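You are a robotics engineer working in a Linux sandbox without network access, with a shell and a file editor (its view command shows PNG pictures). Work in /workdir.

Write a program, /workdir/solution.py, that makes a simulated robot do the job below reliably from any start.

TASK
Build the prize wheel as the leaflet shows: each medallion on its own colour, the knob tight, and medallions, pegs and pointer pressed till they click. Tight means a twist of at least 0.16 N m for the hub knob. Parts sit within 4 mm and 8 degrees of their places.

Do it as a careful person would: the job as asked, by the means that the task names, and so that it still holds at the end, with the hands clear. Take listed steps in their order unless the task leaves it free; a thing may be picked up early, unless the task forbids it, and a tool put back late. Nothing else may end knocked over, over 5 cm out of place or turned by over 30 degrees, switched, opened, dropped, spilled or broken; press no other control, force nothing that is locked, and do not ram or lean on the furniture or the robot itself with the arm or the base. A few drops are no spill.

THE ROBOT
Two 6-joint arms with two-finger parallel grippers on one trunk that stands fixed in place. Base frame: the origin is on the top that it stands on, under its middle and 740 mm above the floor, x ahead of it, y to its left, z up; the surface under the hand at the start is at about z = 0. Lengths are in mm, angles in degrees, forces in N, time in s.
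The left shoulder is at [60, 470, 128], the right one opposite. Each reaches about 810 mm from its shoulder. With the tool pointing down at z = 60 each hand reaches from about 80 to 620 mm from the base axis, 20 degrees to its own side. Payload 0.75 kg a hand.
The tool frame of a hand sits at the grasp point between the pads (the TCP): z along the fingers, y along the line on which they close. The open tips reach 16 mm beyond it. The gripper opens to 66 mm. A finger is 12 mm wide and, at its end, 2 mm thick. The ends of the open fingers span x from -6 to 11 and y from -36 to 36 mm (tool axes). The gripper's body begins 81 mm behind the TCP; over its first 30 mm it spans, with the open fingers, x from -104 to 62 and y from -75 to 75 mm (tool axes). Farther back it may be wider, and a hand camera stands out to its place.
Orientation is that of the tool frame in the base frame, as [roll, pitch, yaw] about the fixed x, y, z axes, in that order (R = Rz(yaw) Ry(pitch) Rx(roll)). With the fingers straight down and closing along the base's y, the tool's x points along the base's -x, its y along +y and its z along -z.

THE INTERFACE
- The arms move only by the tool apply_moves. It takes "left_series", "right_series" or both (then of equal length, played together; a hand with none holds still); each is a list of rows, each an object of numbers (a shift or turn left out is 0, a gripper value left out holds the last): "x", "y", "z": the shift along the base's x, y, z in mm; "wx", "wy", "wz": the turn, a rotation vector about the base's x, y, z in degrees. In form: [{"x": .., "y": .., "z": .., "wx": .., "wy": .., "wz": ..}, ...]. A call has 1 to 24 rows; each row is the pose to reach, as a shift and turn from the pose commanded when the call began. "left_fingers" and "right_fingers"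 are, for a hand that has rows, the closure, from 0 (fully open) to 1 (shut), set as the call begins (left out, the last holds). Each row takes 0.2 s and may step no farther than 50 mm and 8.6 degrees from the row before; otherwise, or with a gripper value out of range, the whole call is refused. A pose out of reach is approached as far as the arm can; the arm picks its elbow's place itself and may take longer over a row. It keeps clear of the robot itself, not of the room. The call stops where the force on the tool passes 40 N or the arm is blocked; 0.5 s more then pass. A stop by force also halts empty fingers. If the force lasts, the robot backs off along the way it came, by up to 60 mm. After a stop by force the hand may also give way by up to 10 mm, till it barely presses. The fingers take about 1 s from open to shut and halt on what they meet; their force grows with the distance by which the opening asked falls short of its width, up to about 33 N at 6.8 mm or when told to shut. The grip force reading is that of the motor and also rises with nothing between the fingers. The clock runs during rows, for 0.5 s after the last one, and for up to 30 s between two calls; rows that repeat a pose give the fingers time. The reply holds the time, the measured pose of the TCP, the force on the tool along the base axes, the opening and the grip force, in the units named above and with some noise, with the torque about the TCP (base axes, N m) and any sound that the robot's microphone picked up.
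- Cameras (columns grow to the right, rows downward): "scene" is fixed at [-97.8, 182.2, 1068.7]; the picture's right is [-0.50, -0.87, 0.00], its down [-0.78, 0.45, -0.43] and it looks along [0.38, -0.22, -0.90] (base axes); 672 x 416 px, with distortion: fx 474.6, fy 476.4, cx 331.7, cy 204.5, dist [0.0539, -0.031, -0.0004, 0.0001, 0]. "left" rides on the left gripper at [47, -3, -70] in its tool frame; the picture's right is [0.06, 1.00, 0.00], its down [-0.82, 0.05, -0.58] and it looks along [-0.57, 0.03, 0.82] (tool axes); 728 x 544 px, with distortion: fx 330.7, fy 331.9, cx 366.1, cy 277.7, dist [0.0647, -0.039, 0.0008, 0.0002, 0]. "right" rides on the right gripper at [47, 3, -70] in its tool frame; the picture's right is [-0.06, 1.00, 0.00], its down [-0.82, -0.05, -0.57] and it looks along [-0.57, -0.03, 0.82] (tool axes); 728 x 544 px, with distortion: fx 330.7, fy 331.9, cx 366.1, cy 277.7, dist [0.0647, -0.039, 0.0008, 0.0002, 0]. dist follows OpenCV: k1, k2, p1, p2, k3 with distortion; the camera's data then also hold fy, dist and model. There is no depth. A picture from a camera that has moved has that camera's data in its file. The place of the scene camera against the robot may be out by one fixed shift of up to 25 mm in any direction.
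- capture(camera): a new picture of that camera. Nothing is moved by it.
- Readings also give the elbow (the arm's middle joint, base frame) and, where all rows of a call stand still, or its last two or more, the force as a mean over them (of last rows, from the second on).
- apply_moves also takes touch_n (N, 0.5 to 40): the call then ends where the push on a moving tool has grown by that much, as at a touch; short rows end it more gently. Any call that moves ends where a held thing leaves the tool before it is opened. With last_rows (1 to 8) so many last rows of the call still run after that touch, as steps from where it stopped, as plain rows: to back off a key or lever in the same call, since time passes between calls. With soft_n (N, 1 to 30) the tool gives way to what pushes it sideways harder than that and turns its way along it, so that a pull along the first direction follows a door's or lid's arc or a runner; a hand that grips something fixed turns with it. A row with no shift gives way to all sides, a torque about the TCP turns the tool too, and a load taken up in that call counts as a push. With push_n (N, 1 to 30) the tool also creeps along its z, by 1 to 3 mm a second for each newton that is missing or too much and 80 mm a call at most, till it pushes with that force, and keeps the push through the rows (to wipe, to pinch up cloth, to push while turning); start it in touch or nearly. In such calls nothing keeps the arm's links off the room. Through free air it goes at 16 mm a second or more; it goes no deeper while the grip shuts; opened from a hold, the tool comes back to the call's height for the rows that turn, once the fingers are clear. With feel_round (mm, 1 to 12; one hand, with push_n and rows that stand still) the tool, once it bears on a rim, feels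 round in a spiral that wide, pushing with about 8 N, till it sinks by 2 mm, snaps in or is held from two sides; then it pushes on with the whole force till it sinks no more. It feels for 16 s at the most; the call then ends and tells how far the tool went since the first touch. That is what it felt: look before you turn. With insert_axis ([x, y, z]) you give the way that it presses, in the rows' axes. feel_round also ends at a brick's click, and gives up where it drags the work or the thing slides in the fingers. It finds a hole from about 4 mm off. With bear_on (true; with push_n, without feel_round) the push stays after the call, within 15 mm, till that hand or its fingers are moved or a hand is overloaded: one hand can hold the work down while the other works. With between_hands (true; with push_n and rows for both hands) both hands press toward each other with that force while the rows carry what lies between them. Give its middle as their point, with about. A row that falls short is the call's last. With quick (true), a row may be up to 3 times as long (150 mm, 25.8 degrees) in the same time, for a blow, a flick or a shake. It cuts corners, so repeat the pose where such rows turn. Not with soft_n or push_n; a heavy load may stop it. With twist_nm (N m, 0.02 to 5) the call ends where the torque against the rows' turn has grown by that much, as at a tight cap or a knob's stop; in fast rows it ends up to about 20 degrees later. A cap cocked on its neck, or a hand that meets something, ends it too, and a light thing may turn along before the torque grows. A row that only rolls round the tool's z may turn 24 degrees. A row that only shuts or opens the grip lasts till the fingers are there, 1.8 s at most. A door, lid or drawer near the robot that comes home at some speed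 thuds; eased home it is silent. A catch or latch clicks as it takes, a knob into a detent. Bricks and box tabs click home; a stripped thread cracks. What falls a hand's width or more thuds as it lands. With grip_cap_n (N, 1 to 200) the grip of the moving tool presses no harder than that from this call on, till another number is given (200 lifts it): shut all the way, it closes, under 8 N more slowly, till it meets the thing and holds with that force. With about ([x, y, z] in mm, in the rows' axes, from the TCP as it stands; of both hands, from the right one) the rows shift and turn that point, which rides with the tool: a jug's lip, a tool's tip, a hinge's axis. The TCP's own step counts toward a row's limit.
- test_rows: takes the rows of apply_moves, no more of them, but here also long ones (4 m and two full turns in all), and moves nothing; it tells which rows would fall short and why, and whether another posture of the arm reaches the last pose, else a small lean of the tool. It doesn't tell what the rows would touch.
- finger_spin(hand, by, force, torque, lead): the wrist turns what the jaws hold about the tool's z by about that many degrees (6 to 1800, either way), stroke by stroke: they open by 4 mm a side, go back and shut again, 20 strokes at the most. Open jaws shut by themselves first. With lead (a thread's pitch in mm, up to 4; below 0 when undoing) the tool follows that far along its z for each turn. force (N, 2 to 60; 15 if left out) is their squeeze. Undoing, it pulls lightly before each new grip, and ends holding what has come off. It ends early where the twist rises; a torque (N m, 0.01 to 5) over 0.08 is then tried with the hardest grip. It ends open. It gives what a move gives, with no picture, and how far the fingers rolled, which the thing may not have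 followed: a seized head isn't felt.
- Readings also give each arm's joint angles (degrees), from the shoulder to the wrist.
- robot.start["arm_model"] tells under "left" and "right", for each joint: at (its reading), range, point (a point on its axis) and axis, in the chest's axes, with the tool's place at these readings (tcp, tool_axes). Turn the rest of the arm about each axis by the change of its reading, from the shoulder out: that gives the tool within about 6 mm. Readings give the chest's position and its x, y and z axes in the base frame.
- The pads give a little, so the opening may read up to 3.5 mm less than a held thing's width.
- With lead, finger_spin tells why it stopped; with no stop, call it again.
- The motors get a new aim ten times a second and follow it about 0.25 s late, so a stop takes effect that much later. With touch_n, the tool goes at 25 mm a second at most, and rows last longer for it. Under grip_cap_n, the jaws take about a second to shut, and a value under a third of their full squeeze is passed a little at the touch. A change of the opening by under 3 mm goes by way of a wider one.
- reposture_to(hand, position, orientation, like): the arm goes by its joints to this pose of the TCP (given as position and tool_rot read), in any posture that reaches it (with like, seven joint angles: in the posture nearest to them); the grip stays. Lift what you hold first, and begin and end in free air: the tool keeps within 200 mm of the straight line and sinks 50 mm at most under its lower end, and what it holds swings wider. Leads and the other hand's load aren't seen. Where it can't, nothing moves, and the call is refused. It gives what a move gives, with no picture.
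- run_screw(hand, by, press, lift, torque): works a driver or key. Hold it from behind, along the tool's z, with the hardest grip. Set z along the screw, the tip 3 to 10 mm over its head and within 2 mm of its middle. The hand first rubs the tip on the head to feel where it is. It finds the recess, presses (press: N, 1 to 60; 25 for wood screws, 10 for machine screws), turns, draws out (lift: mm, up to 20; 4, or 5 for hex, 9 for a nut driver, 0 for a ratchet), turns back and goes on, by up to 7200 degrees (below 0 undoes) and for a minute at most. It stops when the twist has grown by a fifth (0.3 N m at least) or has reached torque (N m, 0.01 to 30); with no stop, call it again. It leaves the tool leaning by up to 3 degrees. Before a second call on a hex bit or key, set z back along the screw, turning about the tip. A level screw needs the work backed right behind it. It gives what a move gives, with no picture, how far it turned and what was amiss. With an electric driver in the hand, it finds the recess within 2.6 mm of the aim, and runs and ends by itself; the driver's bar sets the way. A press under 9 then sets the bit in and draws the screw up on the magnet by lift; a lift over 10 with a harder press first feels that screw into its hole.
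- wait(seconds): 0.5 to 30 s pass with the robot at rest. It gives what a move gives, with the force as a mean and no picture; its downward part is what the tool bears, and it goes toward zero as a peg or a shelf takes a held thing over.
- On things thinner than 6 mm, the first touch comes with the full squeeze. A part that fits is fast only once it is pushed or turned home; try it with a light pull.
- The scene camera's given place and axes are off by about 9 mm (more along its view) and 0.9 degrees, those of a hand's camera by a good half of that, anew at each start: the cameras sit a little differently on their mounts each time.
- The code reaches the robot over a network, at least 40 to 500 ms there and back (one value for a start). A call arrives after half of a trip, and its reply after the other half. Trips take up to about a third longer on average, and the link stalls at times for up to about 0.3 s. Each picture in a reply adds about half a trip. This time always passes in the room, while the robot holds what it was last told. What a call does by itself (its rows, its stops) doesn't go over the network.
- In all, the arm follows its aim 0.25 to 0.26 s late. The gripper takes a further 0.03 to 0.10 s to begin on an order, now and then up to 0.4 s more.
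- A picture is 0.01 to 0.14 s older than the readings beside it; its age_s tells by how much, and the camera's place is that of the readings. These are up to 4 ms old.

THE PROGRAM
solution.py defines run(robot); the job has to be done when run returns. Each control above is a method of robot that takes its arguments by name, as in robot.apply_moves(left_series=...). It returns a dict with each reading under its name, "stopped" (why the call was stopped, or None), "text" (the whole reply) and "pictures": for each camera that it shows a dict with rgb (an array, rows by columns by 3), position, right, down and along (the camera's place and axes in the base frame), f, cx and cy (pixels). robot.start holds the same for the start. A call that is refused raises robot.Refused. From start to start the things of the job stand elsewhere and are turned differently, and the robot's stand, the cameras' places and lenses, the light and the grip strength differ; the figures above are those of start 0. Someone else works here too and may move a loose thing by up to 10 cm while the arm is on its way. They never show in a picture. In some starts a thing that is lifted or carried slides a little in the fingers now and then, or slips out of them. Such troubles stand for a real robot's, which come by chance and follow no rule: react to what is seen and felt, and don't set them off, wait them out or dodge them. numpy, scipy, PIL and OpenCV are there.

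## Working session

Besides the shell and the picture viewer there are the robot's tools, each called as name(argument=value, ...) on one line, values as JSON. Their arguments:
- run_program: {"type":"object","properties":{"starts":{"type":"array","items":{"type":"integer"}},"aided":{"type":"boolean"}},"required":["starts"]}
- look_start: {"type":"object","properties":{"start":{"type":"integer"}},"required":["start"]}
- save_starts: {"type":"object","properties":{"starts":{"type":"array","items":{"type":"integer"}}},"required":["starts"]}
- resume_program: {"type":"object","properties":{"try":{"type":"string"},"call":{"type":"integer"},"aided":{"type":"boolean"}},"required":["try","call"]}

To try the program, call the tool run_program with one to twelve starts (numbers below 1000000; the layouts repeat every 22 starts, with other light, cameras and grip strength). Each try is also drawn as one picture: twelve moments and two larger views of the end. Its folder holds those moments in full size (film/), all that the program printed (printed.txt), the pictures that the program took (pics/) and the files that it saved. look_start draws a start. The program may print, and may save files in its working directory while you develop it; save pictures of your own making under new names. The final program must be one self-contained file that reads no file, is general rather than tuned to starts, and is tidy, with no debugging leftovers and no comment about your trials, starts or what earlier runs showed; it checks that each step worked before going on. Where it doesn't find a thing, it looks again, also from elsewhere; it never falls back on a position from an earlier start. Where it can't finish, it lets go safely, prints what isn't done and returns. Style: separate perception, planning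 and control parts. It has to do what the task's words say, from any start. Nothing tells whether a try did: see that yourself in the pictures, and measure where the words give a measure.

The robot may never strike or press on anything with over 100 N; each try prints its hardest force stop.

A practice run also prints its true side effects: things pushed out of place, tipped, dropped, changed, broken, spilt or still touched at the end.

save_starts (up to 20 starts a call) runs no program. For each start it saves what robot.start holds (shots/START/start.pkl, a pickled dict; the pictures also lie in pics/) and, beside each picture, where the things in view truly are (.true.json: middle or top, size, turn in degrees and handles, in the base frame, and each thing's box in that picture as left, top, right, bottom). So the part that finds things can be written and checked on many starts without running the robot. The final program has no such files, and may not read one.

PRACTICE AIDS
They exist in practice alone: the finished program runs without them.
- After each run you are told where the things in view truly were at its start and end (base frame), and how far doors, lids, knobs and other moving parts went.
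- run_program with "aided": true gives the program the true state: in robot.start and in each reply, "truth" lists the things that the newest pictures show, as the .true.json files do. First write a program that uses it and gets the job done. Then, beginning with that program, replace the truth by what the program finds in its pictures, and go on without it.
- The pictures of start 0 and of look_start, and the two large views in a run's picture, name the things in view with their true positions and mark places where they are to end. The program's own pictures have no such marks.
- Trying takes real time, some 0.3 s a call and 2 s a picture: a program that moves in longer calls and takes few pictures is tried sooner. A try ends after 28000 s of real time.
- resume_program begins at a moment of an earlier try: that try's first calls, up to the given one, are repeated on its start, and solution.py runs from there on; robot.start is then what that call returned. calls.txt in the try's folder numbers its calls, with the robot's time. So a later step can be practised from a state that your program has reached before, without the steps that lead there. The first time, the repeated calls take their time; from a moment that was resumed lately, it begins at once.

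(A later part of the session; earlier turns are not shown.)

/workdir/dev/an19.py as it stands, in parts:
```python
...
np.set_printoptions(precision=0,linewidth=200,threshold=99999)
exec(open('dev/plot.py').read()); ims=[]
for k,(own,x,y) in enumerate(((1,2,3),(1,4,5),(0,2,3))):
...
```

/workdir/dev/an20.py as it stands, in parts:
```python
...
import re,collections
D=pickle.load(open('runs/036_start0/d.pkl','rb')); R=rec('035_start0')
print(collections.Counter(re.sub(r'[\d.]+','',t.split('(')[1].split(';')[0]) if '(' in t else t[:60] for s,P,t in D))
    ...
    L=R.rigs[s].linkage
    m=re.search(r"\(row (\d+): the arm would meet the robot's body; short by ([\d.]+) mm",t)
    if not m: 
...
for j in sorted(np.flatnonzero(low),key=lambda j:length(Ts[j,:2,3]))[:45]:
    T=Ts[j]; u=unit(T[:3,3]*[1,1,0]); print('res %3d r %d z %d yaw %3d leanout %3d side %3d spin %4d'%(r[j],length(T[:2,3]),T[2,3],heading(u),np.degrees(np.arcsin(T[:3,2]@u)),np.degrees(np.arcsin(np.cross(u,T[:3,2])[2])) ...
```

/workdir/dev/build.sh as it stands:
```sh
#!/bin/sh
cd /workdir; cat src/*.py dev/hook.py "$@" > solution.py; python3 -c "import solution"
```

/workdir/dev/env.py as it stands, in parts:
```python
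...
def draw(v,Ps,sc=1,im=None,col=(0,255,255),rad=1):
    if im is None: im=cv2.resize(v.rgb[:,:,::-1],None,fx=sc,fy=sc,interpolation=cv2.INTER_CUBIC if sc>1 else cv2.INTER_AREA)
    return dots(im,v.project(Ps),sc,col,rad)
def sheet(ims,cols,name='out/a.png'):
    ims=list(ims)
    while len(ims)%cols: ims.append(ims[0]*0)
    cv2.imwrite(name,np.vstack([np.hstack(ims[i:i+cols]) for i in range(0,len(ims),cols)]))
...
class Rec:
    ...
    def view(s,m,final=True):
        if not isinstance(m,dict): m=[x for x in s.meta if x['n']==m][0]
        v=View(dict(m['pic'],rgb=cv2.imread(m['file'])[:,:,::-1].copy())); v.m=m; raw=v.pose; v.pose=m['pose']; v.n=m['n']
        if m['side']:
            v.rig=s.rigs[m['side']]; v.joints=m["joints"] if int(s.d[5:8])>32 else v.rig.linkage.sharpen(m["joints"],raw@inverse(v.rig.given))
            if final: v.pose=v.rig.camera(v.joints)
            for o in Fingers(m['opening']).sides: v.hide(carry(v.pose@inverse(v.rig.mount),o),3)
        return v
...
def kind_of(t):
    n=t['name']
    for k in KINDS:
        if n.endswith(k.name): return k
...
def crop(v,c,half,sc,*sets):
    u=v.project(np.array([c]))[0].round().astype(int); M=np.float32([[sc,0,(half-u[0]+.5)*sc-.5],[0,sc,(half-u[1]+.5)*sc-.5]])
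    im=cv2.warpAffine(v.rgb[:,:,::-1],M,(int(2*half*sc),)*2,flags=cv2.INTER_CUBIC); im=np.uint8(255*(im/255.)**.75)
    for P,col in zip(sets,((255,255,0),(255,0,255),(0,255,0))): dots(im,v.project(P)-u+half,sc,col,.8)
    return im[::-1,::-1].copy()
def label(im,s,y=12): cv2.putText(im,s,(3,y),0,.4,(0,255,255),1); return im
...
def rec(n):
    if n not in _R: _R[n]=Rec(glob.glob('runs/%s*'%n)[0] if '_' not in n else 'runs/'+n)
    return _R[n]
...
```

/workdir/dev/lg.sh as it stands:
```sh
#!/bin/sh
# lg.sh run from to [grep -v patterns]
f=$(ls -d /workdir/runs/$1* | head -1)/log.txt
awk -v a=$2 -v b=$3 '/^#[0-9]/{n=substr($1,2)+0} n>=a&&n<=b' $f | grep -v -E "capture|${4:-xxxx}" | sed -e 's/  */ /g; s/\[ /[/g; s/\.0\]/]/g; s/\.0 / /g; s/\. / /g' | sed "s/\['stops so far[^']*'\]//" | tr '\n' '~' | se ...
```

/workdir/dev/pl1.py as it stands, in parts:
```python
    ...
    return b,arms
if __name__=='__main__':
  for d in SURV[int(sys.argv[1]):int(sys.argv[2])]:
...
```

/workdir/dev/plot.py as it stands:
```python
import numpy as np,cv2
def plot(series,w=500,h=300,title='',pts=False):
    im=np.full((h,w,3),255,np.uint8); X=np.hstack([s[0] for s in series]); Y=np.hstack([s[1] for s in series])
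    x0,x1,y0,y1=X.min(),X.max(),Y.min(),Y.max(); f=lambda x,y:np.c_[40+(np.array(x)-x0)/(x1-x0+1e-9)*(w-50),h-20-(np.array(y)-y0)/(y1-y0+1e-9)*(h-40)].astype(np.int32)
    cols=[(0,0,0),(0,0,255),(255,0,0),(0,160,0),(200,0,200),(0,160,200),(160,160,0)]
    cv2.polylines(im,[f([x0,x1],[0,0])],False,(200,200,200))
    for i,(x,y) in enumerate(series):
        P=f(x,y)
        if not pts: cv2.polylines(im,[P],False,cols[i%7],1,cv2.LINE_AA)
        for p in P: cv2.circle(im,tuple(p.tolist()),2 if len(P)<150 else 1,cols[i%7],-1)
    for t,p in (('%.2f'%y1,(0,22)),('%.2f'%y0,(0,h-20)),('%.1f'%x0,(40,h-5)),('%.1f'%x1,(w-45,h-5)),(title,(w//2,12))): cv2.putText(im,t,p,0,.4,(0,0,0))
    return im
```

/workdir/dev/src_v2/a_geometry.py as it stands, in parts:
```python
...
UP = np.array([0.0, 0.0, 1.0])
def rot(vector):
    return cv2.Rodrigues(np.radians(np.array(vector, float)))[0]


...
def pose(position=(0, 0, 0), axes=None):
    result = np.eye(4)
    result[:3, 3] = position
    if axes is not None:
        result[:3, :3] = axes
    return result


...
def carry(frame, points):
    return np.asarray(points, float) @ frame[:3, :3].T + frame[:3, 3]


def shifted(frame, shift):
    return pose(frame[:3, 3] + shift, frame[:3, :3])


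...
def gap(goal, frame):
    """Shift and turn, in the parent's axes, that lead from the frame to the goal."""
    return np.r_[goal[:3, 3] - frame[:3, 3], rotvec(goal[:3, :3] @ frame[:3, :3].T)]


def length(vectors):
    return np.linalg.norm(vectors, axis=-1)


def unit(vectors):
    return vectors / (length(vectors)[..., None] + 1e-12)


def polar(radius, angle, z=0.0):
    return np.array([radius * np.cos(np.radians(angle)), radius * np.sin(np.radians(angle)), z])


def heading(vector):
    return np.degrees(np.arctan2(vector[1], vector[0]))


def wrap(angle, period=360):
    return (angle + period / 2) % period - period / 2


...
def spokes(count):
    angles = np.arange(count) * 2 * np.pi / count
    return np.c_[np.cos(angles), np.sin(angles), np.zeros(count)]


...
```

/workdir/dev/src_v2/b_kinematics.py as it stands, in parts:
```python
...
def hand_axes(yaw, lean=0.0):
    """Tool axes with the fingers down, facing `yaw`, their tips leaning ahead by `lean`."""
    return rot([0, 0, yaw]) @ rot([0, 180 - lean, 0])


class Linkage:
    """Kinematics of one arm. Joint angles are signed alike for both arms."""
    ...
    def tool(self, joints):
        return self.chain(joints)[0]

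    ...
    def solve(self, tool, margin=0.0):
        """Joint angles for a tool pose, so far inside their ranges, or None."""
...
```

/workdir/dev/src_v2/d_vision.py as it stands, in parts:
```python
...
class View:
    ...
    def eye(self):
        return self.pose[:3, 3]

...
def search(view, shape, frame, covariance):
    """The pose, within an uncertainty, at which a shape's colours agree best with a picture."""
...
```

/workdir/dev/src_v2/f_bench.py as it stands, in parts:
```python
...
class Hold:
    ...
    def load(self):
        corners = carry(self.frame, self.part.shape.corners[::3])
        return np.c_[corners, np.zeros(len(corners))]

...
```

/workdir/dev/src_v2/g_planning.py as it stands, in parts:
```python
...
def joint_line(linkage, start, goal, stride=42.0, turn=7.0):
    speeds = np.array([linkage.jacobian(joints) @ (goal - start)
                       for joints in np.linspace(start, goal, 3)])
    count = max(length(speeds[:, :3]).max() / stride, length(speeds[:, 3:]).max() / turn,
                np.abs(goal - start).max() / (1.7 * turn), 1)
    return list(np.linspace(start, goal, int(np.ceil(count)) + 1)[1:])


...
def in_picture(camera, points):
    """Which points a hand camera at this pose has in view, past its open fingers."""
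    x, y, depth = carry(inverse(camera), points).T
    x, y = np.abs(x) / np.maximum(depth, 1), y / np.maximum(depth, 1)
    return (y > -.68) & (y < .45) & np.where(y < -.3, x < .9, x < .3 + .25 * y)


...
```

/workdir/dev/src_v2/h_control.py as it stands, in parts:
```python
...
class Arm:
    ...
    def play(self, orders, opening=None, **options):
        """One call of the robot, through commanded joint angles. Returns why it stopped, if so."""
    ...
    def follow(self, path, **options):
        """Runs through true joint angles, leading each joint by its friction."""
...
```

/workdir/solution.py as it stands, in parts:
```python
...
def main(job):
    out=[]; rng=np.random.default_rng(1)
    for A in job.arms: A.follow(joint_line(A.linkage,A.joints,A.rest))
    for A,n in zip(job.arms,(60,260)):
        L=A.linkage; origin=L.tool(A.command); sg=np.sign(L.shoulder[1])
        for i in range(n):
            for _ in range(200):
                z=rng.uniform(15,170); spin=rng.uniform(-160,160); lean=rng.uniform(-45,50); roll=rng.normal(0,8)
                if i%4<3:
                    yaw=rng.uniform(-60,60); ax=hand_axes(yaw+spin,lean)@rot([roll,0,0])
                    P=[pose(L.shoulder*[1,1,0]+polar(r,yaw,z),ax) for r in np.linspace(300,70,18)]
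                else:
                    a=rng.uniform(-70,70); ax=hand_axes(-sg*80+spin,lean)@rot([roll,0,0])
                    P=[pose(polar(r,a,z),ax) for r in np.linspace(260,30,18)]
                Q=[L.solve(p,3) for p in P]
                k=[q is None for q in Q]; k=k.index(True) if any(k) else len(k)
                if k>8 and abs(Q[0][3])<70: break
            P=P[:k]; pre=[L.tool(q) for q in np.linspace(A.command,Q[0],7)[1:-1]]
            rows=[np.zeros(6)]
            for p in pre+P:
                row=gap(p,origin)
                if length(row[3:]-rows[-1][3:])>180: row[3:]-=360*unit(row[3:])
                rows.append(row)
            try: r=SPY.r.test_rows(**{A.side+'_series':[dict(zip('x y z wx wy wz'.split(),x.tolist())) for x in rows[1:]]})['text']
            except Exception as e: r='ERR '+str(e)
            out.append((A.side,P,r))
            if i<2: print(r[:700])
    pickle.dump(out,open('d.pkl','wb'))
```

```bash
cd /workdir && ls shots | tr '\n' ' '; ls shots/0 shots/0/pics; cat > dev/an21.py <<'E'
exec(open('dev/env.py').read())
for d in sorted(glob.glob('shots/*'),key=lambda d:int(d.split('/')[1])):
    T={}
    for f in glob.glob(d+'/pics/*.true.json'):
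        j=json.load(open(f)); j=j if isinstance(j,list) else j.get('things',j)
        for t in j: T[(t['name'],tuple(t['centre']))]=t
    st=pickle.load(open(d+'/start.pkl','rb')); S=[Linkage(st['arm_model'][k],st['chest position']).shoulder for k in('left','right')]
    P=[t for t in T.values() if kind_of(t)]
    near=sorted((round(min(length((t['centre']-s)[:2]) for s in S)),t['name'].split()[-1]) for t in P)
    print(d[6:],len(P),near[:3],near[-1],'trunk',round(min(length(np.array(t['centre'][:2])) for t in P)),[(t['name'],t['tilt'],t['centre']) for t in P if t['tilt']>8])
E
python3 dev/an21.py
```

```text
0 1 10 11 12 13 14 15 16 17 18 19 2 20 21 3 4 5 6 7 8 9 shots/0:
pics
start.pkl

shots/0/pics:
000_left.json
000_left.png
000_left.true.json
000_right.json
000_right.png
000_right.true.json
000_scene.json
000_scene.png
000_scene.true.json
0 14 [(137, 'peg'), (142, 'medallion'), (215, 'medallion')] (600, 'spacer') trunk 192 []
1 14 [(225, 'peg'), (247, 'peg'), (266, 'spacer')] (618, 'medallion') trunk 139 [('brass peg', 90, [255.0, -319.0, 10.0]), ('brass peg', 90, [215.0, -307.0, 10.0])]
2 14 [(196, 'peg'), (225, 'spacer'), (234, 'medallion')] (549, 'medallion') trunk 177 []
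3 14 [(150, 'medallion'), (191, 'spacer'), (277, 'bearing')] (604, 'medallion') trunk 223 []
4 14 [(234, 'medallion'), (272, 'peg'), (273, 'medallion')] (605, 'spacer') trunk 231 []
5 14 [(164, 'medallion'), (198, 'peg'), (261, 'peg')] (525, 'medallion') trunk 165 [('brass peg', 90, [216.0, -210.0, 10.0])]
6 14 [(177, 'knob'), (243, 'peg'), (254, 'medallion')] (516, 'medallion') trunk 198 [('brass peg', 90, [272.0, -266.0, 10.0])]
7 14 [(156, 'medallion'), (180, 'medallion'), (226, 'peg')] (517, 'peg') trunk 212 []
8 14 [(208, 'bearing'), (216, 'medallion'), (282, 'peg')] (626, 'medallion') trunk 272 []
9 14 [(146, 'knob'), (252, 'medallion'), (339, 'medallion')] (629, 'peg') trunk 258 [('brass peg', 76, [321.0, -100.0, 7.0])]
10 14 [(162, 'medallion'), (167, 'peg'), (242, 'peg')] (636, 'peg') trunk 223 [('brass peg', 90, [222.0, -291.0, 6.0])]
11 14 [(156, 'medallion'), (181, 'medallion'), (220, 'peg')] (557, 'medallion') trunk 154 []
12 14 [(176, 'medallion'), (214, 'bearing'), (350, 'medallion')] (617, 'medallion') trunk 187 []
13 14 [(178, 'medallion'), (202, 'medallion'), (239, 'bearing')] (582, 'medallion') trunk 107 []
14 14 [(149, 'medallion'), (235, 'peg'), (254, 'peg')] (520, 'peg') trunk 231 []
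15 14 [(154, 'medallion'), (180, 'medallion'), (265, 'medallion')] (481, 'bearing') trunk 208 [('brass peg', 90, [404.0, -276.0, 10.0])]
16 14 [(167, 'bearing'), (174, 'medallion'), (216, 'peg')] (576, 'peg') trunk 175 [('brass peg', 90, [171.0, -107.0, 6.0])]
17 14 [(154, 'peg'), (237, 'medallion'), (267, 'peg')] (616, 'peg') trunk 202 []
18 14 [(237, 'peg'), (239, 'medallion'), (299, 'medallion')] (604, 'peg') trunk 168 [('brass peg', 90, [328.0, -87.0, 10.0]), ('brass peg', 75, [259.0, -50.0, 8.0])]
19 14 [(199, 'medallion'), (245, 'bearing'), (252, 'peg')] (536, 'peg') trunk 220 []
20 14 [(182, 'peg'), (260, 'medallion'), (262, 'peg')] (631, 'spacer') trunk 162 [('brass peg', 90, [222.0, -264.0, 6.0])]
21 14 [(120, 'peg'), (138, 'medallion'), (219, 'bearing')] (531, 'spacer') trunk 133 []
```

```bash
cd /workdir && cat > dev/an22.py <<'E'
exec(open('dev/env.py').read())
for d in range(22):
    d='shots/%d'%d; T={}
    for f in glob.glob(d+'/pics/*.true.json'):
        j=json.load(open(f)); j=j if isinstance(j,list) else j.get('things',j)
        for t in j: T[(t['name'],tuple(t['centre']))]=t
    st=pickle.load(open(d+'/start.pkl','rb')); S=Linkage(st['arm_model']['right'],st['chest position']).shoulder
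    print(d[6:],[(t['name'].split()[-1][:4],round(length((t['centre']-S)[:2])),round(heading(t['centre']-S))) for t in T.values() if kind_of(t) and length((t['centre']-S)[:2])<180],end='; ')
R=rec('035_start21'); S=R.rigs['right'].linkage.shoulder*[1,1,0]
ms=sorted([m for m in R.meta if m['side']=='right' and m['n']<142],key=lambda m:-in_picture(m['pose'],S+spokes(32)*110).sum())[:2]
ims=[]
for m in ms:
    v=R.view(m); ims.append(draw(v,np.vstack([S+spokes(48)*108+22*UP]))[::-1,::-1])
sheet(ims,2)
E
python3 dev/an22.py
```

```text
0 [('meda', 142, 42), ('peg', 137, 20)]; 1 []; 2 []; 3 [('meda', 150, 35)]; 4 []; 5 [('meda', 164, 48)]; 6 [('knob', 177, 1)]; 7 [('meda', 156, 15)]; 8 []; 9 [('knob', 146, 2)]; 10 [('meda', 162, 36), ('peg', 167, 6)]; 11 [('meda', 156, 30)]; 12 [('meda', 176, 65)]; 13 [('meda', 178, 13)]; 14 [('meda', 149, 53)]; 15 [('meda', 180, 33), ('meda', 154, 64)]; 16 [('bear', 167, 27), ('meda', 174, 72)]; 17 [('peg', 154, 16)]; 18 []; 19 []; 20 []; 21 [('meda', 138, 28), ('peg', 120, 101)]; 
```

View /workdir/out/a.png

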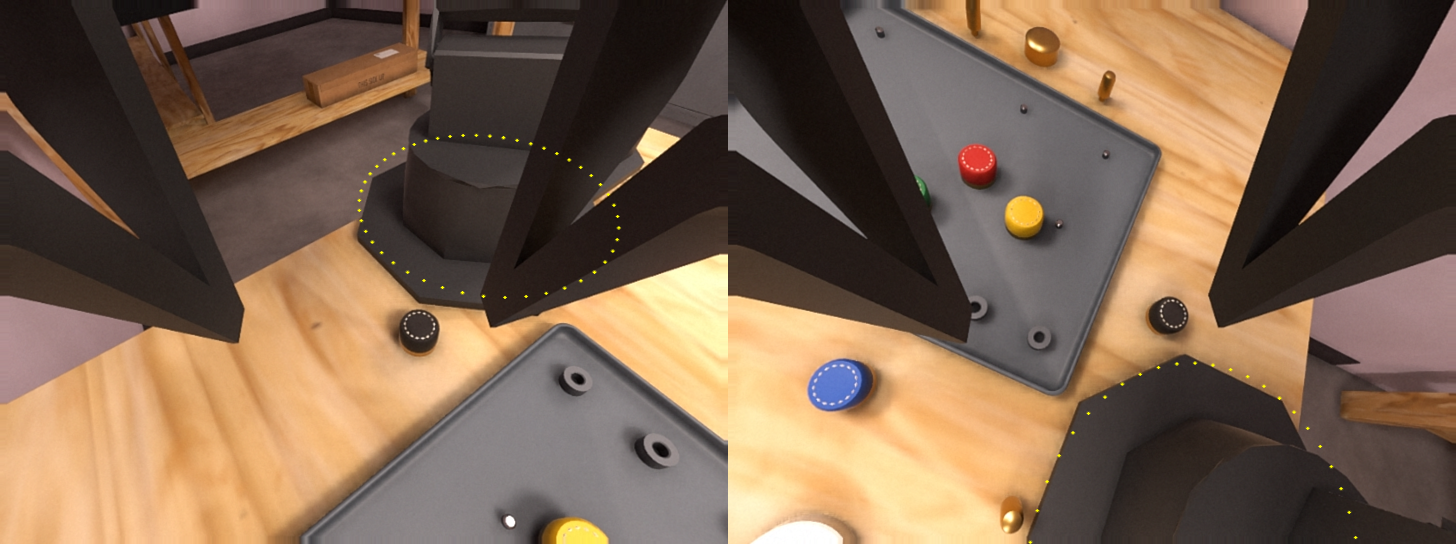

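```bash
cd /workdir && cat > dev/x7.py <<'E'
def main(job):
    out=[]
    for A in job.arms: A.follow(joint_line(A.linkage,A.joints,A.rest))
    A=job.arms[1]; L=A.linkage
    for op,n in ((66,25),(22,620)):
        A.play([A.command]*6,opening=op); origin=L.tool(A.command); rng=np.random.default_rng(2)
        for i in range(n):
            for _ in range(400):
                z=rng.uniform(8,30) if i%3 else rng.uniform(30,110); spin=rng.uniform(-180,180); lean=rng.uniform(-62,15); roll=rng.normal(0,20)
                yaw=rng.uniform(-20,125); ax=hand_axes(yaw,lean)@rot([roll,0,0])@rot([0,0,spin])
                P=[pose(L.shoulder*[1,1,0]+polar(r,yaw,z),ax) for r in np.linspace(230,90,15)]
                Q=[L.solve(p,2) for p in P]
                k=[q is None for q in Q]; 
                a=k.index(False) if not all(k) else 99
                if a<6 and not any(k[a:]) and abs(Q[a][3])<85: break
            P=P[a:]; pre=[L.tool(q) for q in np.linspace(A.command,Q[a],7)[1:-1]]
            rows=[np.zeros(6)]
            for p in pre+P:
                row=gap(p,origin)
                if length(row[3:]-rows[-1][3:])>180: row[3:]-=360*unit(row[3:])
                rows.append(row)
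            try: r=SPY.r.test_rows(**{A.side+'_series':[dict(zip('x y z wx wy wz'.split(),x.tolist())) for x in rows[1:]]})['text']
            except Exception as e: r='ERR '+str(e)
            out.append((op,P,r))
    pickle.dump(out,open('d.pkl','wb')); print(L.low,L.high,L.hand)
E
dev/build.sh dev/x7.py
```

```text
(no output)
```

resume_program(try="036_start0", call=2, aided=true)

```text
start 0: the program crashed; ended at 4 s after 0 calls; force stops 0; side effects: none; picture: runs/037_start0/film.png
truly, at the start (base frame, mm): wheel base middle [358.0, 40.0, 45.0], turned -90.0 degrees; nylon bearing middle [386.0, -299.0, 10.0], turned 112.0 degrees; prize wheel middle [373.0, 316.0, 20.0], turned -60.0 degrees; long spacer middle [495.0, 57.0, 29.0], turned -103.0 degrees; red medallion middle [165.0, -375.0, 11.0], turned -103.0 degrees; yellow medallion middle [366.0, -188.0, 15.0], turned -4.0 degrees; green medallion middle [407.0, -472.0, 11.0], turned 142.0 degrees; blue medallion middle [275.0, -468.0, 11.0], turned 102.0 degrees; white medallion middle [347.0, -471.0, 11.0], turned -126.0 degrees; hub knob middle [156.0, -165.0, 9.0], turned -68.0 degrees; black medallion middle [190.0, -267.0, 11.0], turned 89.0 degrees; brass peg middle [500.0, 141.0, 15.0], turned -75.0 degrees; brass peg middle [189.0, -424.0, 15.0], turned -10.0 degrees; brass peg middle [152.0, -117.0, 15.0], turned 141.0 degrees; brass peg middle [448.0, -316.0, 19.0], turned 136.0 degrees; brass peg middle [516.0, -355.0, 15.0], turned -59.0 degrees
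truly, at the end (base frame, mm): wheel base middle [358.0, 40.0, 45.0], turned -90.0 degrees; nylon bearing middle [386.0, -299.0, 10.0], turned 112.0 degrees; prize wheel middle [373.0, 316.0, 20.0], turned -60.0 degrees; long spacer middle [495.0, 57.0, 29.0], turned -103.0 degrees; red medallion middle [165.0, -375.0, 11.0], turned -103.0 degrees; yellow medallion middle [366.0, -188.0, 15.0], turned -4.0 degrees; green medallion middle [407.0, -472.0, 11.0], turned 142.0 degrees; blue medallion middle [275.0, -468.0, 11.0], turned 102.0 degrees; white medallion middle [347.0, -471.0, 11.0], turned -126.0 degrees; hub knob middle [156.0, -165.0, 9.0], turned -68.0 degrees; black medallion middle [190.0, -267.0, 11.0], turned 89.0 degrees; brass peg middle [500.0, 141.0, 15.0], turned -75.0 degrees; brass peg middle [189.0, -424.0, 15.0], turned -10.0 degrees; brass peg middle [152.0, -117.0, 15.0], turned 141.0 degrees; brass peg middle [448.0, -316.0, 19.0], turned 136.0 degrees; brass peg middle [516.0, -355.0, 15.0], turned -59.0 degrees
Traceback (most recent call last):
  File "solution.py", line 2191, in run
    else: job=Job(SPY)
              ~~~^^^^^
  File "solution.py", line 1722, in __init__
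    self.arms = [Arm(robot, "left"), Arm(robot, "right")]
                 ~~~^^^^^^^^^^^^^^^
  File "solution.py", line 1542, in __init__
    camera = View(robot.start["pictures"][side]).pose
                  ~~~~~~~~~~~~~~~~~~~~~~~^^^^^^
KeyError: 'left'

calls 0 real 1 robot 0 cpu 0 mem 85
Traceback (most recent call last):
  File "solution.py", line 2198, in run
    pickle.dump(dict(views=VIEWS,fits=FITS,start=SPY.start0,rigs={a.side:(a.rig.given,a.rig.values) for a in job.arms},marks={}),open('log.pkl','wb'))
                                                                                                             ^^^^^^^^
AttributeError: 'NoneType' object has no attribute 'arms'
```

run_program(starts=[0], aided=true)

```text
start 0: the program ran to its end; ended at 242 s after 649 calls; force stops 0; side effects: none; picture: runs/038_start0/film.png
truly, at the start (base frame, mm): wheel base middle [358.0, 40.0, 45.0], turned -90.0 degrees; nylon bearing middle [386.0, -299.0, 10.0], turned 112.0 degrees; prize wheel middle [373.0, 316.0, 20.0], turned -60.0 degrees; long spacer middle [495.0, 57.0, 29.0], turned -103.0 degrees; red medallion middle [165.0, -375.0, 11.0], turned -103.0 degrees; yellow medallion middle [366.0, -188.0, 15.0], turned -4.0 degrees; green medallion middle [407.0, -472.0, 11.0], turned 142.0 degrees; blue medallion middle [275.0, -468.0, 11.0], turned 102.0 degrees; white medallion middle [347.0, -471.0, 11.0], turned -126.0 degrees; hub knob middle [156.0, -165.0, 9.0], turned -68.0 degrees; black medallion middle [190.0, -267.0, 11.0], turned 89.0 degrees; brass peg middle [500.0, 141.0, 15.0], turned -75.0 degrees; brass peg middle [189.0, -424.0, 15.0], turned -10.0 degrees; brass peg middle [152.0, -117.0, 15.0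], turned 141.0 degrees; brass peg middle [448.0, -316.0, 19.0], turned 136.0 degrees; brass peg middle [516.0, -355.0, 15.0], turned -59.0 degrees
truly, at the end (base frame, mm): wheel base middle [358.0, 40.0, 45.0], turned -90.0 degrees; nylon bearing middle [386.0, -299.0, 10.0], turned 112.0 degrees; prize wheel middle [373.0, 316.0, 20.0], turned -60.0 degrees; long spacer middle [495.0, 57.0, 29.0], turned -103.0 degrees; red medallion middle [165.0, -375.0, 11.0], turned -103.0 degrees; yellow medallion middle [366.0, -188.0, 15.0], turned -4.0 degrees; green medallion middle [407.0, -472.0, 11.0], turned 142.0 degrees; blue medallion middle [275.0, -468.0, 11.0], turned 102.0 degrees; white medallion middle [347.0, -471.0, 11.0], turned -126.0 degrees; hub knob middle [156.0, -165.0, 9.0], turned -68.0 degrees; black medallion middle [190.0, -267.0, 11.0], turned 89.0 degrees; brass peg middle [500.0, 141.0, 15.0], turned -75.0 degrees; brass peg middle [189.0, -424.0, 15.0], turned -10.0 degrees; brass peg middle [152.0, -117.0, 15.0], turned 141.0 degrees; brass peg middle [448.0, -316.0, 19.0], turned 136.0 degrees; brass peg middle [516.0, -355.0, 15.0], turned -59.0 degrees
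[-175. -104.    2. -175. -105. -175.] [175.  70. 178. 175. 126. 175.] 199.72596225829028
DONE
calls 4 real 242 robot 6 cpu 4 mem 102
```

```bash
cd /workdir && cat > dev/an23.py <<'E'
exec(open('dev/env.py').read())
import re,collections
from scipy.optimize import least_squares
R=rec('035_start0'); L=R.rigs['right'].linkage
D=pickle.load(open('runs/038_start0/d.pkl','rb'))
D0=[x for i,x in enumerate(pickle.load(open('runs/036_start0/d.pkl','rb'))[60:]) if i%4<3]
def parse(D):
  for s,P,t in D:
    m=re.search(r"\(row (\d+): the arm would meet the robot's body; short by ([\d.]+) mm",t)
    if not m: 
        if 'every' in t: T=P[-1]; hit=0
        else: continue
    else:
        k=int(m[1])-6; hit=1
        if k<1: continue
        T=shifted(P[k],unit(P[0][:3,3]-P[k][:3,3])*float(m[2]))
    yield hit,shifted(T,-L.shoulder*[1,1,0]),L.solve(T)
rows=list(parse(D[25:]))
hit=np.array([r[0] for r in rows])==1; Ts=np.array([r[1] for r in rows]); Q=np.array([r[2] for r in rows])
def show(j,r=0):
    T=Ts[j]; u=unit(T[:3,3]*[1,1,0]); print('res %3d r %d z %d yaw %3d leanout %3d side %3d spin %4d'%(r,length(T[:2,3]),T[2,3],heading(u),np.degrees(np.arcsin(T[:3,2]@u)),np.degrees(np.arcsin(np.cross(u,T[:3,2])[2])),wrap(heading(-T[:,0])-heading(u))),Q[j].round())
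if __name__=='__main__' and 'an23' in sys.argv[0]:
    print(collections.Counter(re.sub(r'[\d.]+','',t.split('(')[1].split(';')[0]) if '(' in t else t[:60] for s,P,t in D))
    print([round(length(a[1][:2,3])-length(b[1][:2,3])) for a,b in zip(parse(D[:25]),parse(D[25:50]))])
    for j in sorted(np.flatnonzero(Ts[:,2,3]<30),key=lambda j:length(Ts[j,:2,3]))[:15]: show(j)
    exec(open('dev/plot.py').read())
    r=length(Ts[:,:2,3]); lo=np.degrees(np.arcsin(np.sum(Ts[:,:2,2]*unit(Ts[:,:2,3]),1))); z=Ts[:,2,3]; yaw=heading(Ts[:,:2,3].T)
    sheet([plot([(lo[m],r[m]) for m in (z<18,(z>18)&(z<30),z>30)],500,450,pts=True),plot([(yaw[m&(lo<-30)],r[m&(lo<-30)]) for m in (z<18,(z>18)&(z<30),z>30)],500,450,pts=True),plot([(z[lo<-30],r[lo<-30])],400,450,pts=True)],3)
E
python3 dev/an23.py
```

```text
Counter({"row : the arm would meet the robot's body": 641, 'every row is in reach': 4})
[22, 20, 14, 2, 0, 0, 15, -6, 9, 14, 0, 12, 21, 10, 0, 0, 21, 10, 23, -2, 0, 7, -1, -3, 21]
res   0 r 106 z 9 yaw  82 leanout -43 side  22 spin -163 [ 65.  14. 142.   9.  76. 152.]
res   0 r 108 z 21 yaw  61 leanout -58 side   1 spin -158 [ 60.  18. 136.   1.  84. 168.]
res   0 r 110 z 9 yaw  12 leanout -35 side -30 spin   -8 [ 36.  12. 143. -14.  74.  30.]
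res   0 r 110 z 19 yaw  90 leanout -45 side   1 spin  151 [  90.    8.  141.    0.   76. -160.]
res   0 r 112 z 13 yaw 114 leanout -43 side  21 spin  178 [ 98.  14. 140.   9.  78. 168.]
res   0 r 113 z 15 yaw  14 leanout -39 side -26 spin  160 [  35.   12.  141.  -12.   77. -145.]
res   0 r 114 z 9 yaw  72 leanout -35 side -27 spin  144 [  95.   11.  143.  -13.   74. -121.]
res   0 r 114 z 17 yaw  -8 leanout -45 side  -3 spin   22 [ -6.   9. 140.  -2.  76. -14.]
res   0 r 114 z 15 yaw   1 leanout -48 side  -7 spin -156 [  7.  12. 139.  -4.  78. 169.]
res   0 r 114 z 15 yaw   7 leanout -42 side   9 spin    1 [ -0.   7. 142.   4.  74.  -8.]
res   0 r 114 z 9 yaw  76 leanout -43 side -23 spin   80 [ 94.  16. 139. -10.  78. -41.]
res   0 r 115 z 24 yaw  75 leanout -57 side  -5 spin  106 [  79.   17.  135.   -2.   85. -110.]
res   0 r 115 z 20 yaw  85 leanout -54 side  19 spin   20 [ 72.  21. 134.   8.  87. -20.]
res   0 r 115 z 23 yaw  74 leanout -45 side   8 spin  152 [  68.    8.  140.    4.   78. -166.]
res   0 r 115 z 19 yaw -11 leanout -39 side  41 spin -149 [-41.  23. 137.  16.  86. 126.]
```

View /workdir/out/a.png

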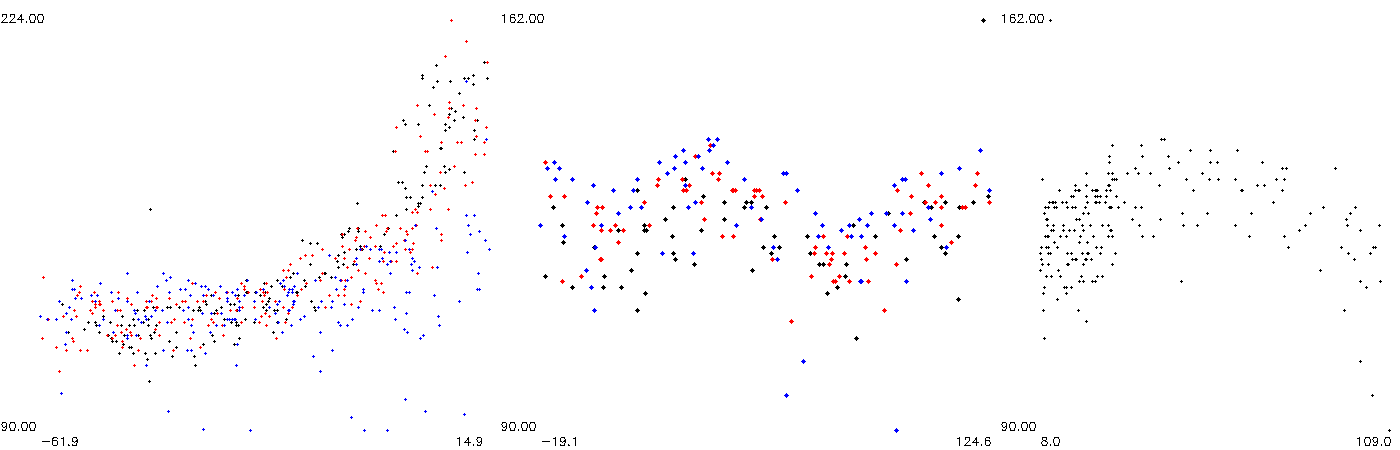

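```bash
cd /workdir && cat > dev/an24.py <<'E'
exec(open('dev/an23.py').read())
rows=[(22,)+r for r in parse(D[25:])]+[(66,)+r for r in list(parse(D[:25]))+list(parse(D0)) if r[1][2,3]<125]
op=np.array([r[0] for r in rows]); hit=np.array([r[1] for r in rows])==1; Ts=np.array([r[2] for r in rows]); Q=np.array([r[3] for r in rows])
N=len(rows)
def model(p,nb,nf):
    S=p.reshape(-1,4); body,hand=S[:nb],S[nb:]; mov=np.arange(len(hand))<nf
    P=hand[None,:,:3]+(op[:,None]*mov/2)[...,None]*[0,1,0]
    P=np.concatenate([P,P*[1,-1,1]],1); r=np.r_[hand[:,3],hand[:,3]]
    Wd=np.einsum('nij,nkj->nki',Ts[:,:3,:3],P)+Ts[:,None,:3,3]
    V=Wd[:,:,None]-body[:,:3]; d=length(V)-r[:,None]-body[:,3]
    k=d.reshape(N,-1).argmin(1); h,b=k//nb,k%nb; n=np.arange(N); u=unit(V[n,h,b])
    Jm=np.zeros((N,len(S),4)); Jm[n,b,:3]=-u; Jm[n,b,3]=-1
    ul=np.einsum('nij,ni->nj',Ts[:,:3,:3],u); ul[:,1]*=np.where(h<len(hand),1,-1); Jm[n,nb+h%len(hand),:3]=ul; Jm[n,nb+h%len(hand),3]=-1
    d=d[n,h,b]; act=hit|(d<0)
    return d*act,Jm.reshape(N,-1)*act[:,None],b,h%len(hand)
def fit(p,nb,nf,it=25):
    for i in range(it):
        r,Jm,_,_=model(p,nb,nf); w=1/np.sqrt(1+(r/1.5)**2)
        p=p-np.clip(np.linalg.solve((Jm.T*w)@Jm+np.eye(len(p))*.1,(Jm.T*w)@r),-8,8)
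    r=model(p,nb,nf)[0]; return np.sum(np.sqrt(1+(r/1.5)**2)-1),p
rng=np.random.default_rng(int(sys.argv[1])); nb,nf=4,2
p=np.array([[*polar(50,-35,50),70],[*polar(50,40,50),70],[*polar(50,115,50),70],[0,0,120,60],[3,5,0,14],[3,12,-35,28],[0,40,-90,40],[45,0,-85,35],[-50,0,-95,40]],float).ravel()
best=fit(p,nb,nf); t=time.time()
while time.time()-t<60:
    S=best[1].reshape(-1,4).copy(); k=rng.integers(len(S)); S[k]=(p.reshape(-1,4)[k] if rng.random()<.5 else S[k])+rng.normal(0,12,4)
    c=fit(S.ravel(),nb,nf)
    if c[0]<best[0]: best=c
r,_,b,h=model(best[1],nb,nf); print(best[0],np.percentile(r[hit],[0,1,5,25,50,75,95,99,100])); print(best[1].reshape(-1,4).round(0),np.bincount(b),np.bincount(h))
for j in np.argsort(-r)[:6]: show(j,r[j])
E
python3 dev/an24.py 0 > out/o0 & python3 dev/an24.py 1; wait; cat out/o0
```

```text
1109.0906760713056 [-20.76 -15.38  -6.77  -2.1    0.01   2.21   5.27   9.82  37.4 ]
[[  57.  -29.   58.   54.]
 [  42.   29.   56.   64.]
 [ -18.   39.   59.   70.]
 [   4.   -4.  120.   46.]
 [   3.   -0.    5.   16.]
 [  -0.    3.  -49.   36.]
 [  -2.   45. -114.   48.]
 [  93.   18.  -80.  -22.]
 [-132.   24. -107.   -7.]] [156 357 246  14] [338 299  78  28  30]
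res  37 r 161 z 10 yaw 122 leanout -43 side -33 spin  135 [ 143.   25.  128.  -16.   87. -113.]
res  21 r 188 z 29 yaw 111 leanout  -1 side -30 spin  175 [ 139.   -6.  147.  -31.   60. -127.]
res  17 r 195 z 16 yaw 102 leanout   4 side -21 spin  151 [ 124.  -11.  151.  -30.   47. -105.]
res  13 r 145 z 21 yaw 122 leanout -17 side -32 spin  -14 [150.   1. 145. -21.  68.  52.]
res  12 r 180 z 10 yaw  45 leanout  -1 side -32 spin  118 [ 76.  -2. 148. -33.  57. -60.]
res  11 r 148 z 28 yaw  -4 leanout  -7 side  34 spin    8 [-38.  -6. 149.  27.  66. -58.]
1109.0434282022866 [-20.84 -15.42  -6.77  -2.11   0.02   2.22   5.27   9.79  37.37]
[[  57.  -30.   58.   51.]
 [  42.   29.   56.   62.]
 [ -18.   39.   59.   68.]
 [   5.   -4.  120.   44.]
 [   3.   -0.    5.   18.]
 [  -0.    3.  -49.   38.]
 [  -2.   46. -114.   50.]
 [  97.   19.  -78.  -24.]
 [-132.   24. -107.   -5.]] [155 358 246  14] [335 304  78  26  30]
res  37 r 161 z 10 yaw 122 leanout -43 side -33 spin  135 [ 143.   25.  128.  -16.   87. -113.]
res  21 r 188 z 29 yaw 111 leanout  -1 side -30 spin  175 [ 139.   -6.  147.  -31.   60. -127.]
res  17 r 195 z 16 yaw 102 leanout   4 side -21 spin  151 [ 124.  -11.  151.  -30.   47. -105.]
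res  13 r 145 z 21 yaw 122 leanout -17 side -32 spin  -14 [150.   1. 145. -21.  68.  52.]
res  12 r 180 z 10 yaw  45 leanout  -1 side -32 spin  118 [ 76.  -2. 148. -33.  57. -60.]
res  11 r 148 z 28 yaw  -4 leanout  -7 side  34 spin    8 [-38.  -6. 149.  27.  66. -58.]
```

```bash
cd /workdir && grep -n "LEG\|SETBACK\|EXAM\|CLOSER\|out of reach" runs/035_start6/log.txt | sed -n '7,60p' | cut -c1-170; python3 - <<'E'
exec(open('dev/env.py').read())
R=rec('035_start2'); print([(m['n'],t['yaw']) for m in R.meta[::6] for t in m['truth'] if 'knob' in t['name'] and m['n']>360])
E
```

```text
467:  EXAM 0.72 0.71 [-0.0 0.7 1.2 0.1 0.8 0.2] ERR [5.4 -0.5 1.2] tilt 0/0
475:  CLOSER 0.59 [0.0 0.1 0.9 0.0 0.3 -1.4] ERR [5.5 -0.4 2.0] tilt 1/0
500:LEG #212 knob [231.5 -73.3 12.0] up 1.0 cost 0.2 ('left', 0, 0) op 54 54 seat [366.2 65.2 67.0] turn 0
508:  EXAM 0.79 0.73 [-1.5 -0.6 -1.2 -0.3 0.8 -59.3] ERR [0.1 1.2 1.8] tilt 0/0
518:  CLOSER 0.68 [-0.2 -0.2 -0.2 0.8 1.1 -2.2] ERR [-0.0 0.8 1.6] tilt 1/0
527:SETBACK #226 stopped in row 9 (left hand): the held thing left the tool; the commanded pose is now the measured one
583:LEG #254 knob [254.7 -57.0 16.2] up 0.0 cost 3.1 ('left', -40, 0) op 54 54 stage 1.0 [125.0 45.0 0.0] turn 0
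592:  EXAM 0.63 0.77 [-16.0 -3.4 0.7 -7.5 -0.5 -179.4] ERR [2.0 1.4 0.2] tilt 94/90
593:SETBACK #259 the knob lies otherwise than it seemed to
597:LEG #261 knob [256.0 -55.6 16.2] up -0.1 cost 6.0 ('right', 100, 0) op 54 54 stage 0.0 [239.0 -75.0 16.2] turn 0
606:  EXAM 0.56 0.70 [2.5 -0.1 0.2 -0.8 2.3 0.0] ERR [4.5 1.3 -0.0] tilt 97/90
616:  CLOSER 0.69 [0.1 0.4 -0.3 0.2 0.1 -0.1] ERR [4.6 1.7 -0.3] tilt 97/90
638:LEG #283 knob [231.1 -74.3 16.4] up -0.0 cost 4.0 ('left', -40, 0) op 54 54 stage 1.0 [230.0 -75.0 0.0] turn 0
648:  EXAM 0.41 0.26 [4.5 -9.8 1.5 10.8 -11.0 -72.2] ERR [9.9 -0.5 1.5] tilt 92/90
700:SETBACK #314 the knob is not where it was seen
701:LEG #314 knob [233.3 -73.3 16.2] up 0.0 cost 6.6 ('left', 100, 0) op 54 54 stage 0.0 [120.5 52.8 16.2] turn 0
709:  EXAM 0.70 0.65 [-0.2 -0.2 0.7 1.4 7.3 -1.0] ERR [1.0 1.4 -0.2] tilt 97/90
719:  CLOSER 0.66 [0.3 -0.1 -0.2 -3.0 0.1 0.3] ERR [1.3 1.3 -0.4] tilt 97/90
744:LEG #337 knob [124.2 43.0 16.3] up 0.0 cost 4.6 ('right', -40, 0) op 54 54 stage 1.0 [230.0 -75.0 0.0] turn 0
753:  EXAM 0.70 0.78 [7.7 -12.6 0.9 0.8 -7.3 -178.7] ERR [-2.3 4.9 0.5] tilt 94/90
754:SETBACK #342 the knob lies otherwise than it seemed to
758:LEG #344 knob [122.7 45.9 16.5] up -0.1 cost 5.9 ('left', 50, 0) op 54 54 stage 1.0 [125.0 45.0 0.0] turn 0
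768:  EXAM 0.70 0.50 [0.3 -2.8 -2.0 0.6 0.8 -0.9] ERR [-1.8 2.2 -1.3] tilt 93/90
774:  CLOSER 0.47 [0.1 -0.1 -0.4 0.2 -0.2 0.0] ERR [-1.7 2.1 -1.7] tilt 92/90
796:LEG #365 knob [125.8 43.9 12.3] up 1.0 cost 0.7 ('left', 0, 0) op 54 54 seat [366.2 65.2 67.0] turn 0
803:  EXAM 0.72 0.75 [0.2 -0.8 0.4 0.0 -0.8 -151.1] ERR [0.1 0.1 3.7] tilt 0/180
813:  CLOSER 0.65 [-0.0 0.2 0.3 0.0 0.6 0.8] ERR [0.1 0.3 4.0] tilt 0/180
861:SETBACK #396 the left arm does not reach
865:LEG #398 knob [126.1 43.3 13.0] up 1.0 cost 3.5 ('left', 0, 0) op 54 54 stage 1.0 [230.0 -75.0 0.0] turn 0
883:LEG #407 knob [230.9 -76.6 13.4] up 1.0 cost 2.0 ('left', 0, 0) op 54 54 seat [366.7 65.1 67.0] turn 0
889:  EXAM 0.80 0.76 [-0.5 0.3 -0.9 0.3 -0.6 -165.5] ERR [0.4 1.5 3.5] tilt 0/180
899:  CLOSER 0.67 [-0.3 0.2 -0.1 0.2 1.1 -0.1] ERR [0.3 1.7 3.4] tilt 1/180
907:SETBACK #419 the knob is not in the hand
909:SETBACK #420 stopped in row 2 (left hand): the held thing left the tool; the commanded pose is now the measured one
913:LEG #422 knob [230.3 -76.3 12.4] up 1.0 cost 2.3 ('left', 0, 0) op 54 54 seat [366.7 65.1 67.0] turn 0
919:  EXAM 0.78 0.73 [-0.1 3.2 0.1 -0.3 -1.0 -0.2] ERR [0.1 1.9 3.5] tilt 0/180
931:  CLOSER 0.69 [-0.2 0.1 0.2 -0.5 1.2 -0.3] ERR [0.1 2.1 3.7] tilt 1/180
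939:SETBACK #435 the knob is not in the hand
[(376, 14.0), (396, 14.0), (420, 14.0), (457, 14.0), (489, 14.0), (527, 14.0), (557, 14.0), (594, 14.0), (632, 14.0), (665, 14.0), (706, 14.0), (738, 14.0)]
```

```bash
cd /workdir && for f in runs/0[23]*/log.txt; do awk -v f=$f '/^LEG/{l=$3" "$4} /SETBACK.*(left the tool|not in the hand)/{print f,l,$2}' $f; done; grep -h "thud" runs/*/log.txt | wc -l; dev/lg.sh 035_start6 222 228 | cut -c1-200; python3 - <<'E'
exec(open('dev/env.py').read())
R=rec('035_start6'); ims=[]
for n,tag,k,f,sh in R.D['fits']:
    if k=='knob' and tag in('examined','closer') and 210<n<400:
        v=R.view(n); ims.append(label(crop(v,carry(f,UP*9),75,1.6),'%d'%n))
sheet(ims,5)
E
```

```text
runs/035_start0/log.txt knob [155.3 #406
runs/035_start10/log.txt knob [336.8 #1216
runs/035_start2/log.txt knob [414.6 #214
runs/035_start6/log.txt knob [231.5 #226
runs/035_start6/log.txt knob [230.9 #419
runs/035_start6/log.txt knob [230.9 #420
runs/035_start6/log.txt knob [230.3 #435
0
#222 l 4 t 425.9 [230 -74.4 19.9] f [-2.8 8.2 0.6] tq 0.01 op 53.6  sink left -0.1 push 0.3
#223 l 1 {'fingers': 1.0} t 427.1 [230.1 -74.9 19.8] f [-1.2 0.1 3.3] tq 0.07 op 30.7 
#224 l 2 t 428.2 [230.1 -74.9 19.8] f [0.1 1 3.8] tq 0.02 op 30.7 
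#225 l 4 t 429.6 [229.1 -74.2 62.2] f [-1.1 -0.4 -5.6] tq 0 op 30.7  miss [-0.9 0.8 -2.6] q [-72 51 40 -0 89 -26.]
#226 l 18 t 432 [294.4 -22 93.4] f [-6.5 14.5 -1.7] tq 0.11 op 0 ['stopped in row 9 (left hand): the held thing left the tool; the commanded pose is now the measured one']
SETBACK #226 stopped in row 9 (left hand): the held thing left the tool; the commanded pose is now the measured one
#227 l 1 t 432.9 [293.4 -22.9 93.2] f [-6.8 14 -1.7] tq 0.13 op 0 
#228 l 4 {'fingers': 0.18} t 435.2 [293.4 -23.2 93.2] f [-2.3 4.2 -0.8] tq 0.1 op 53.5 
```

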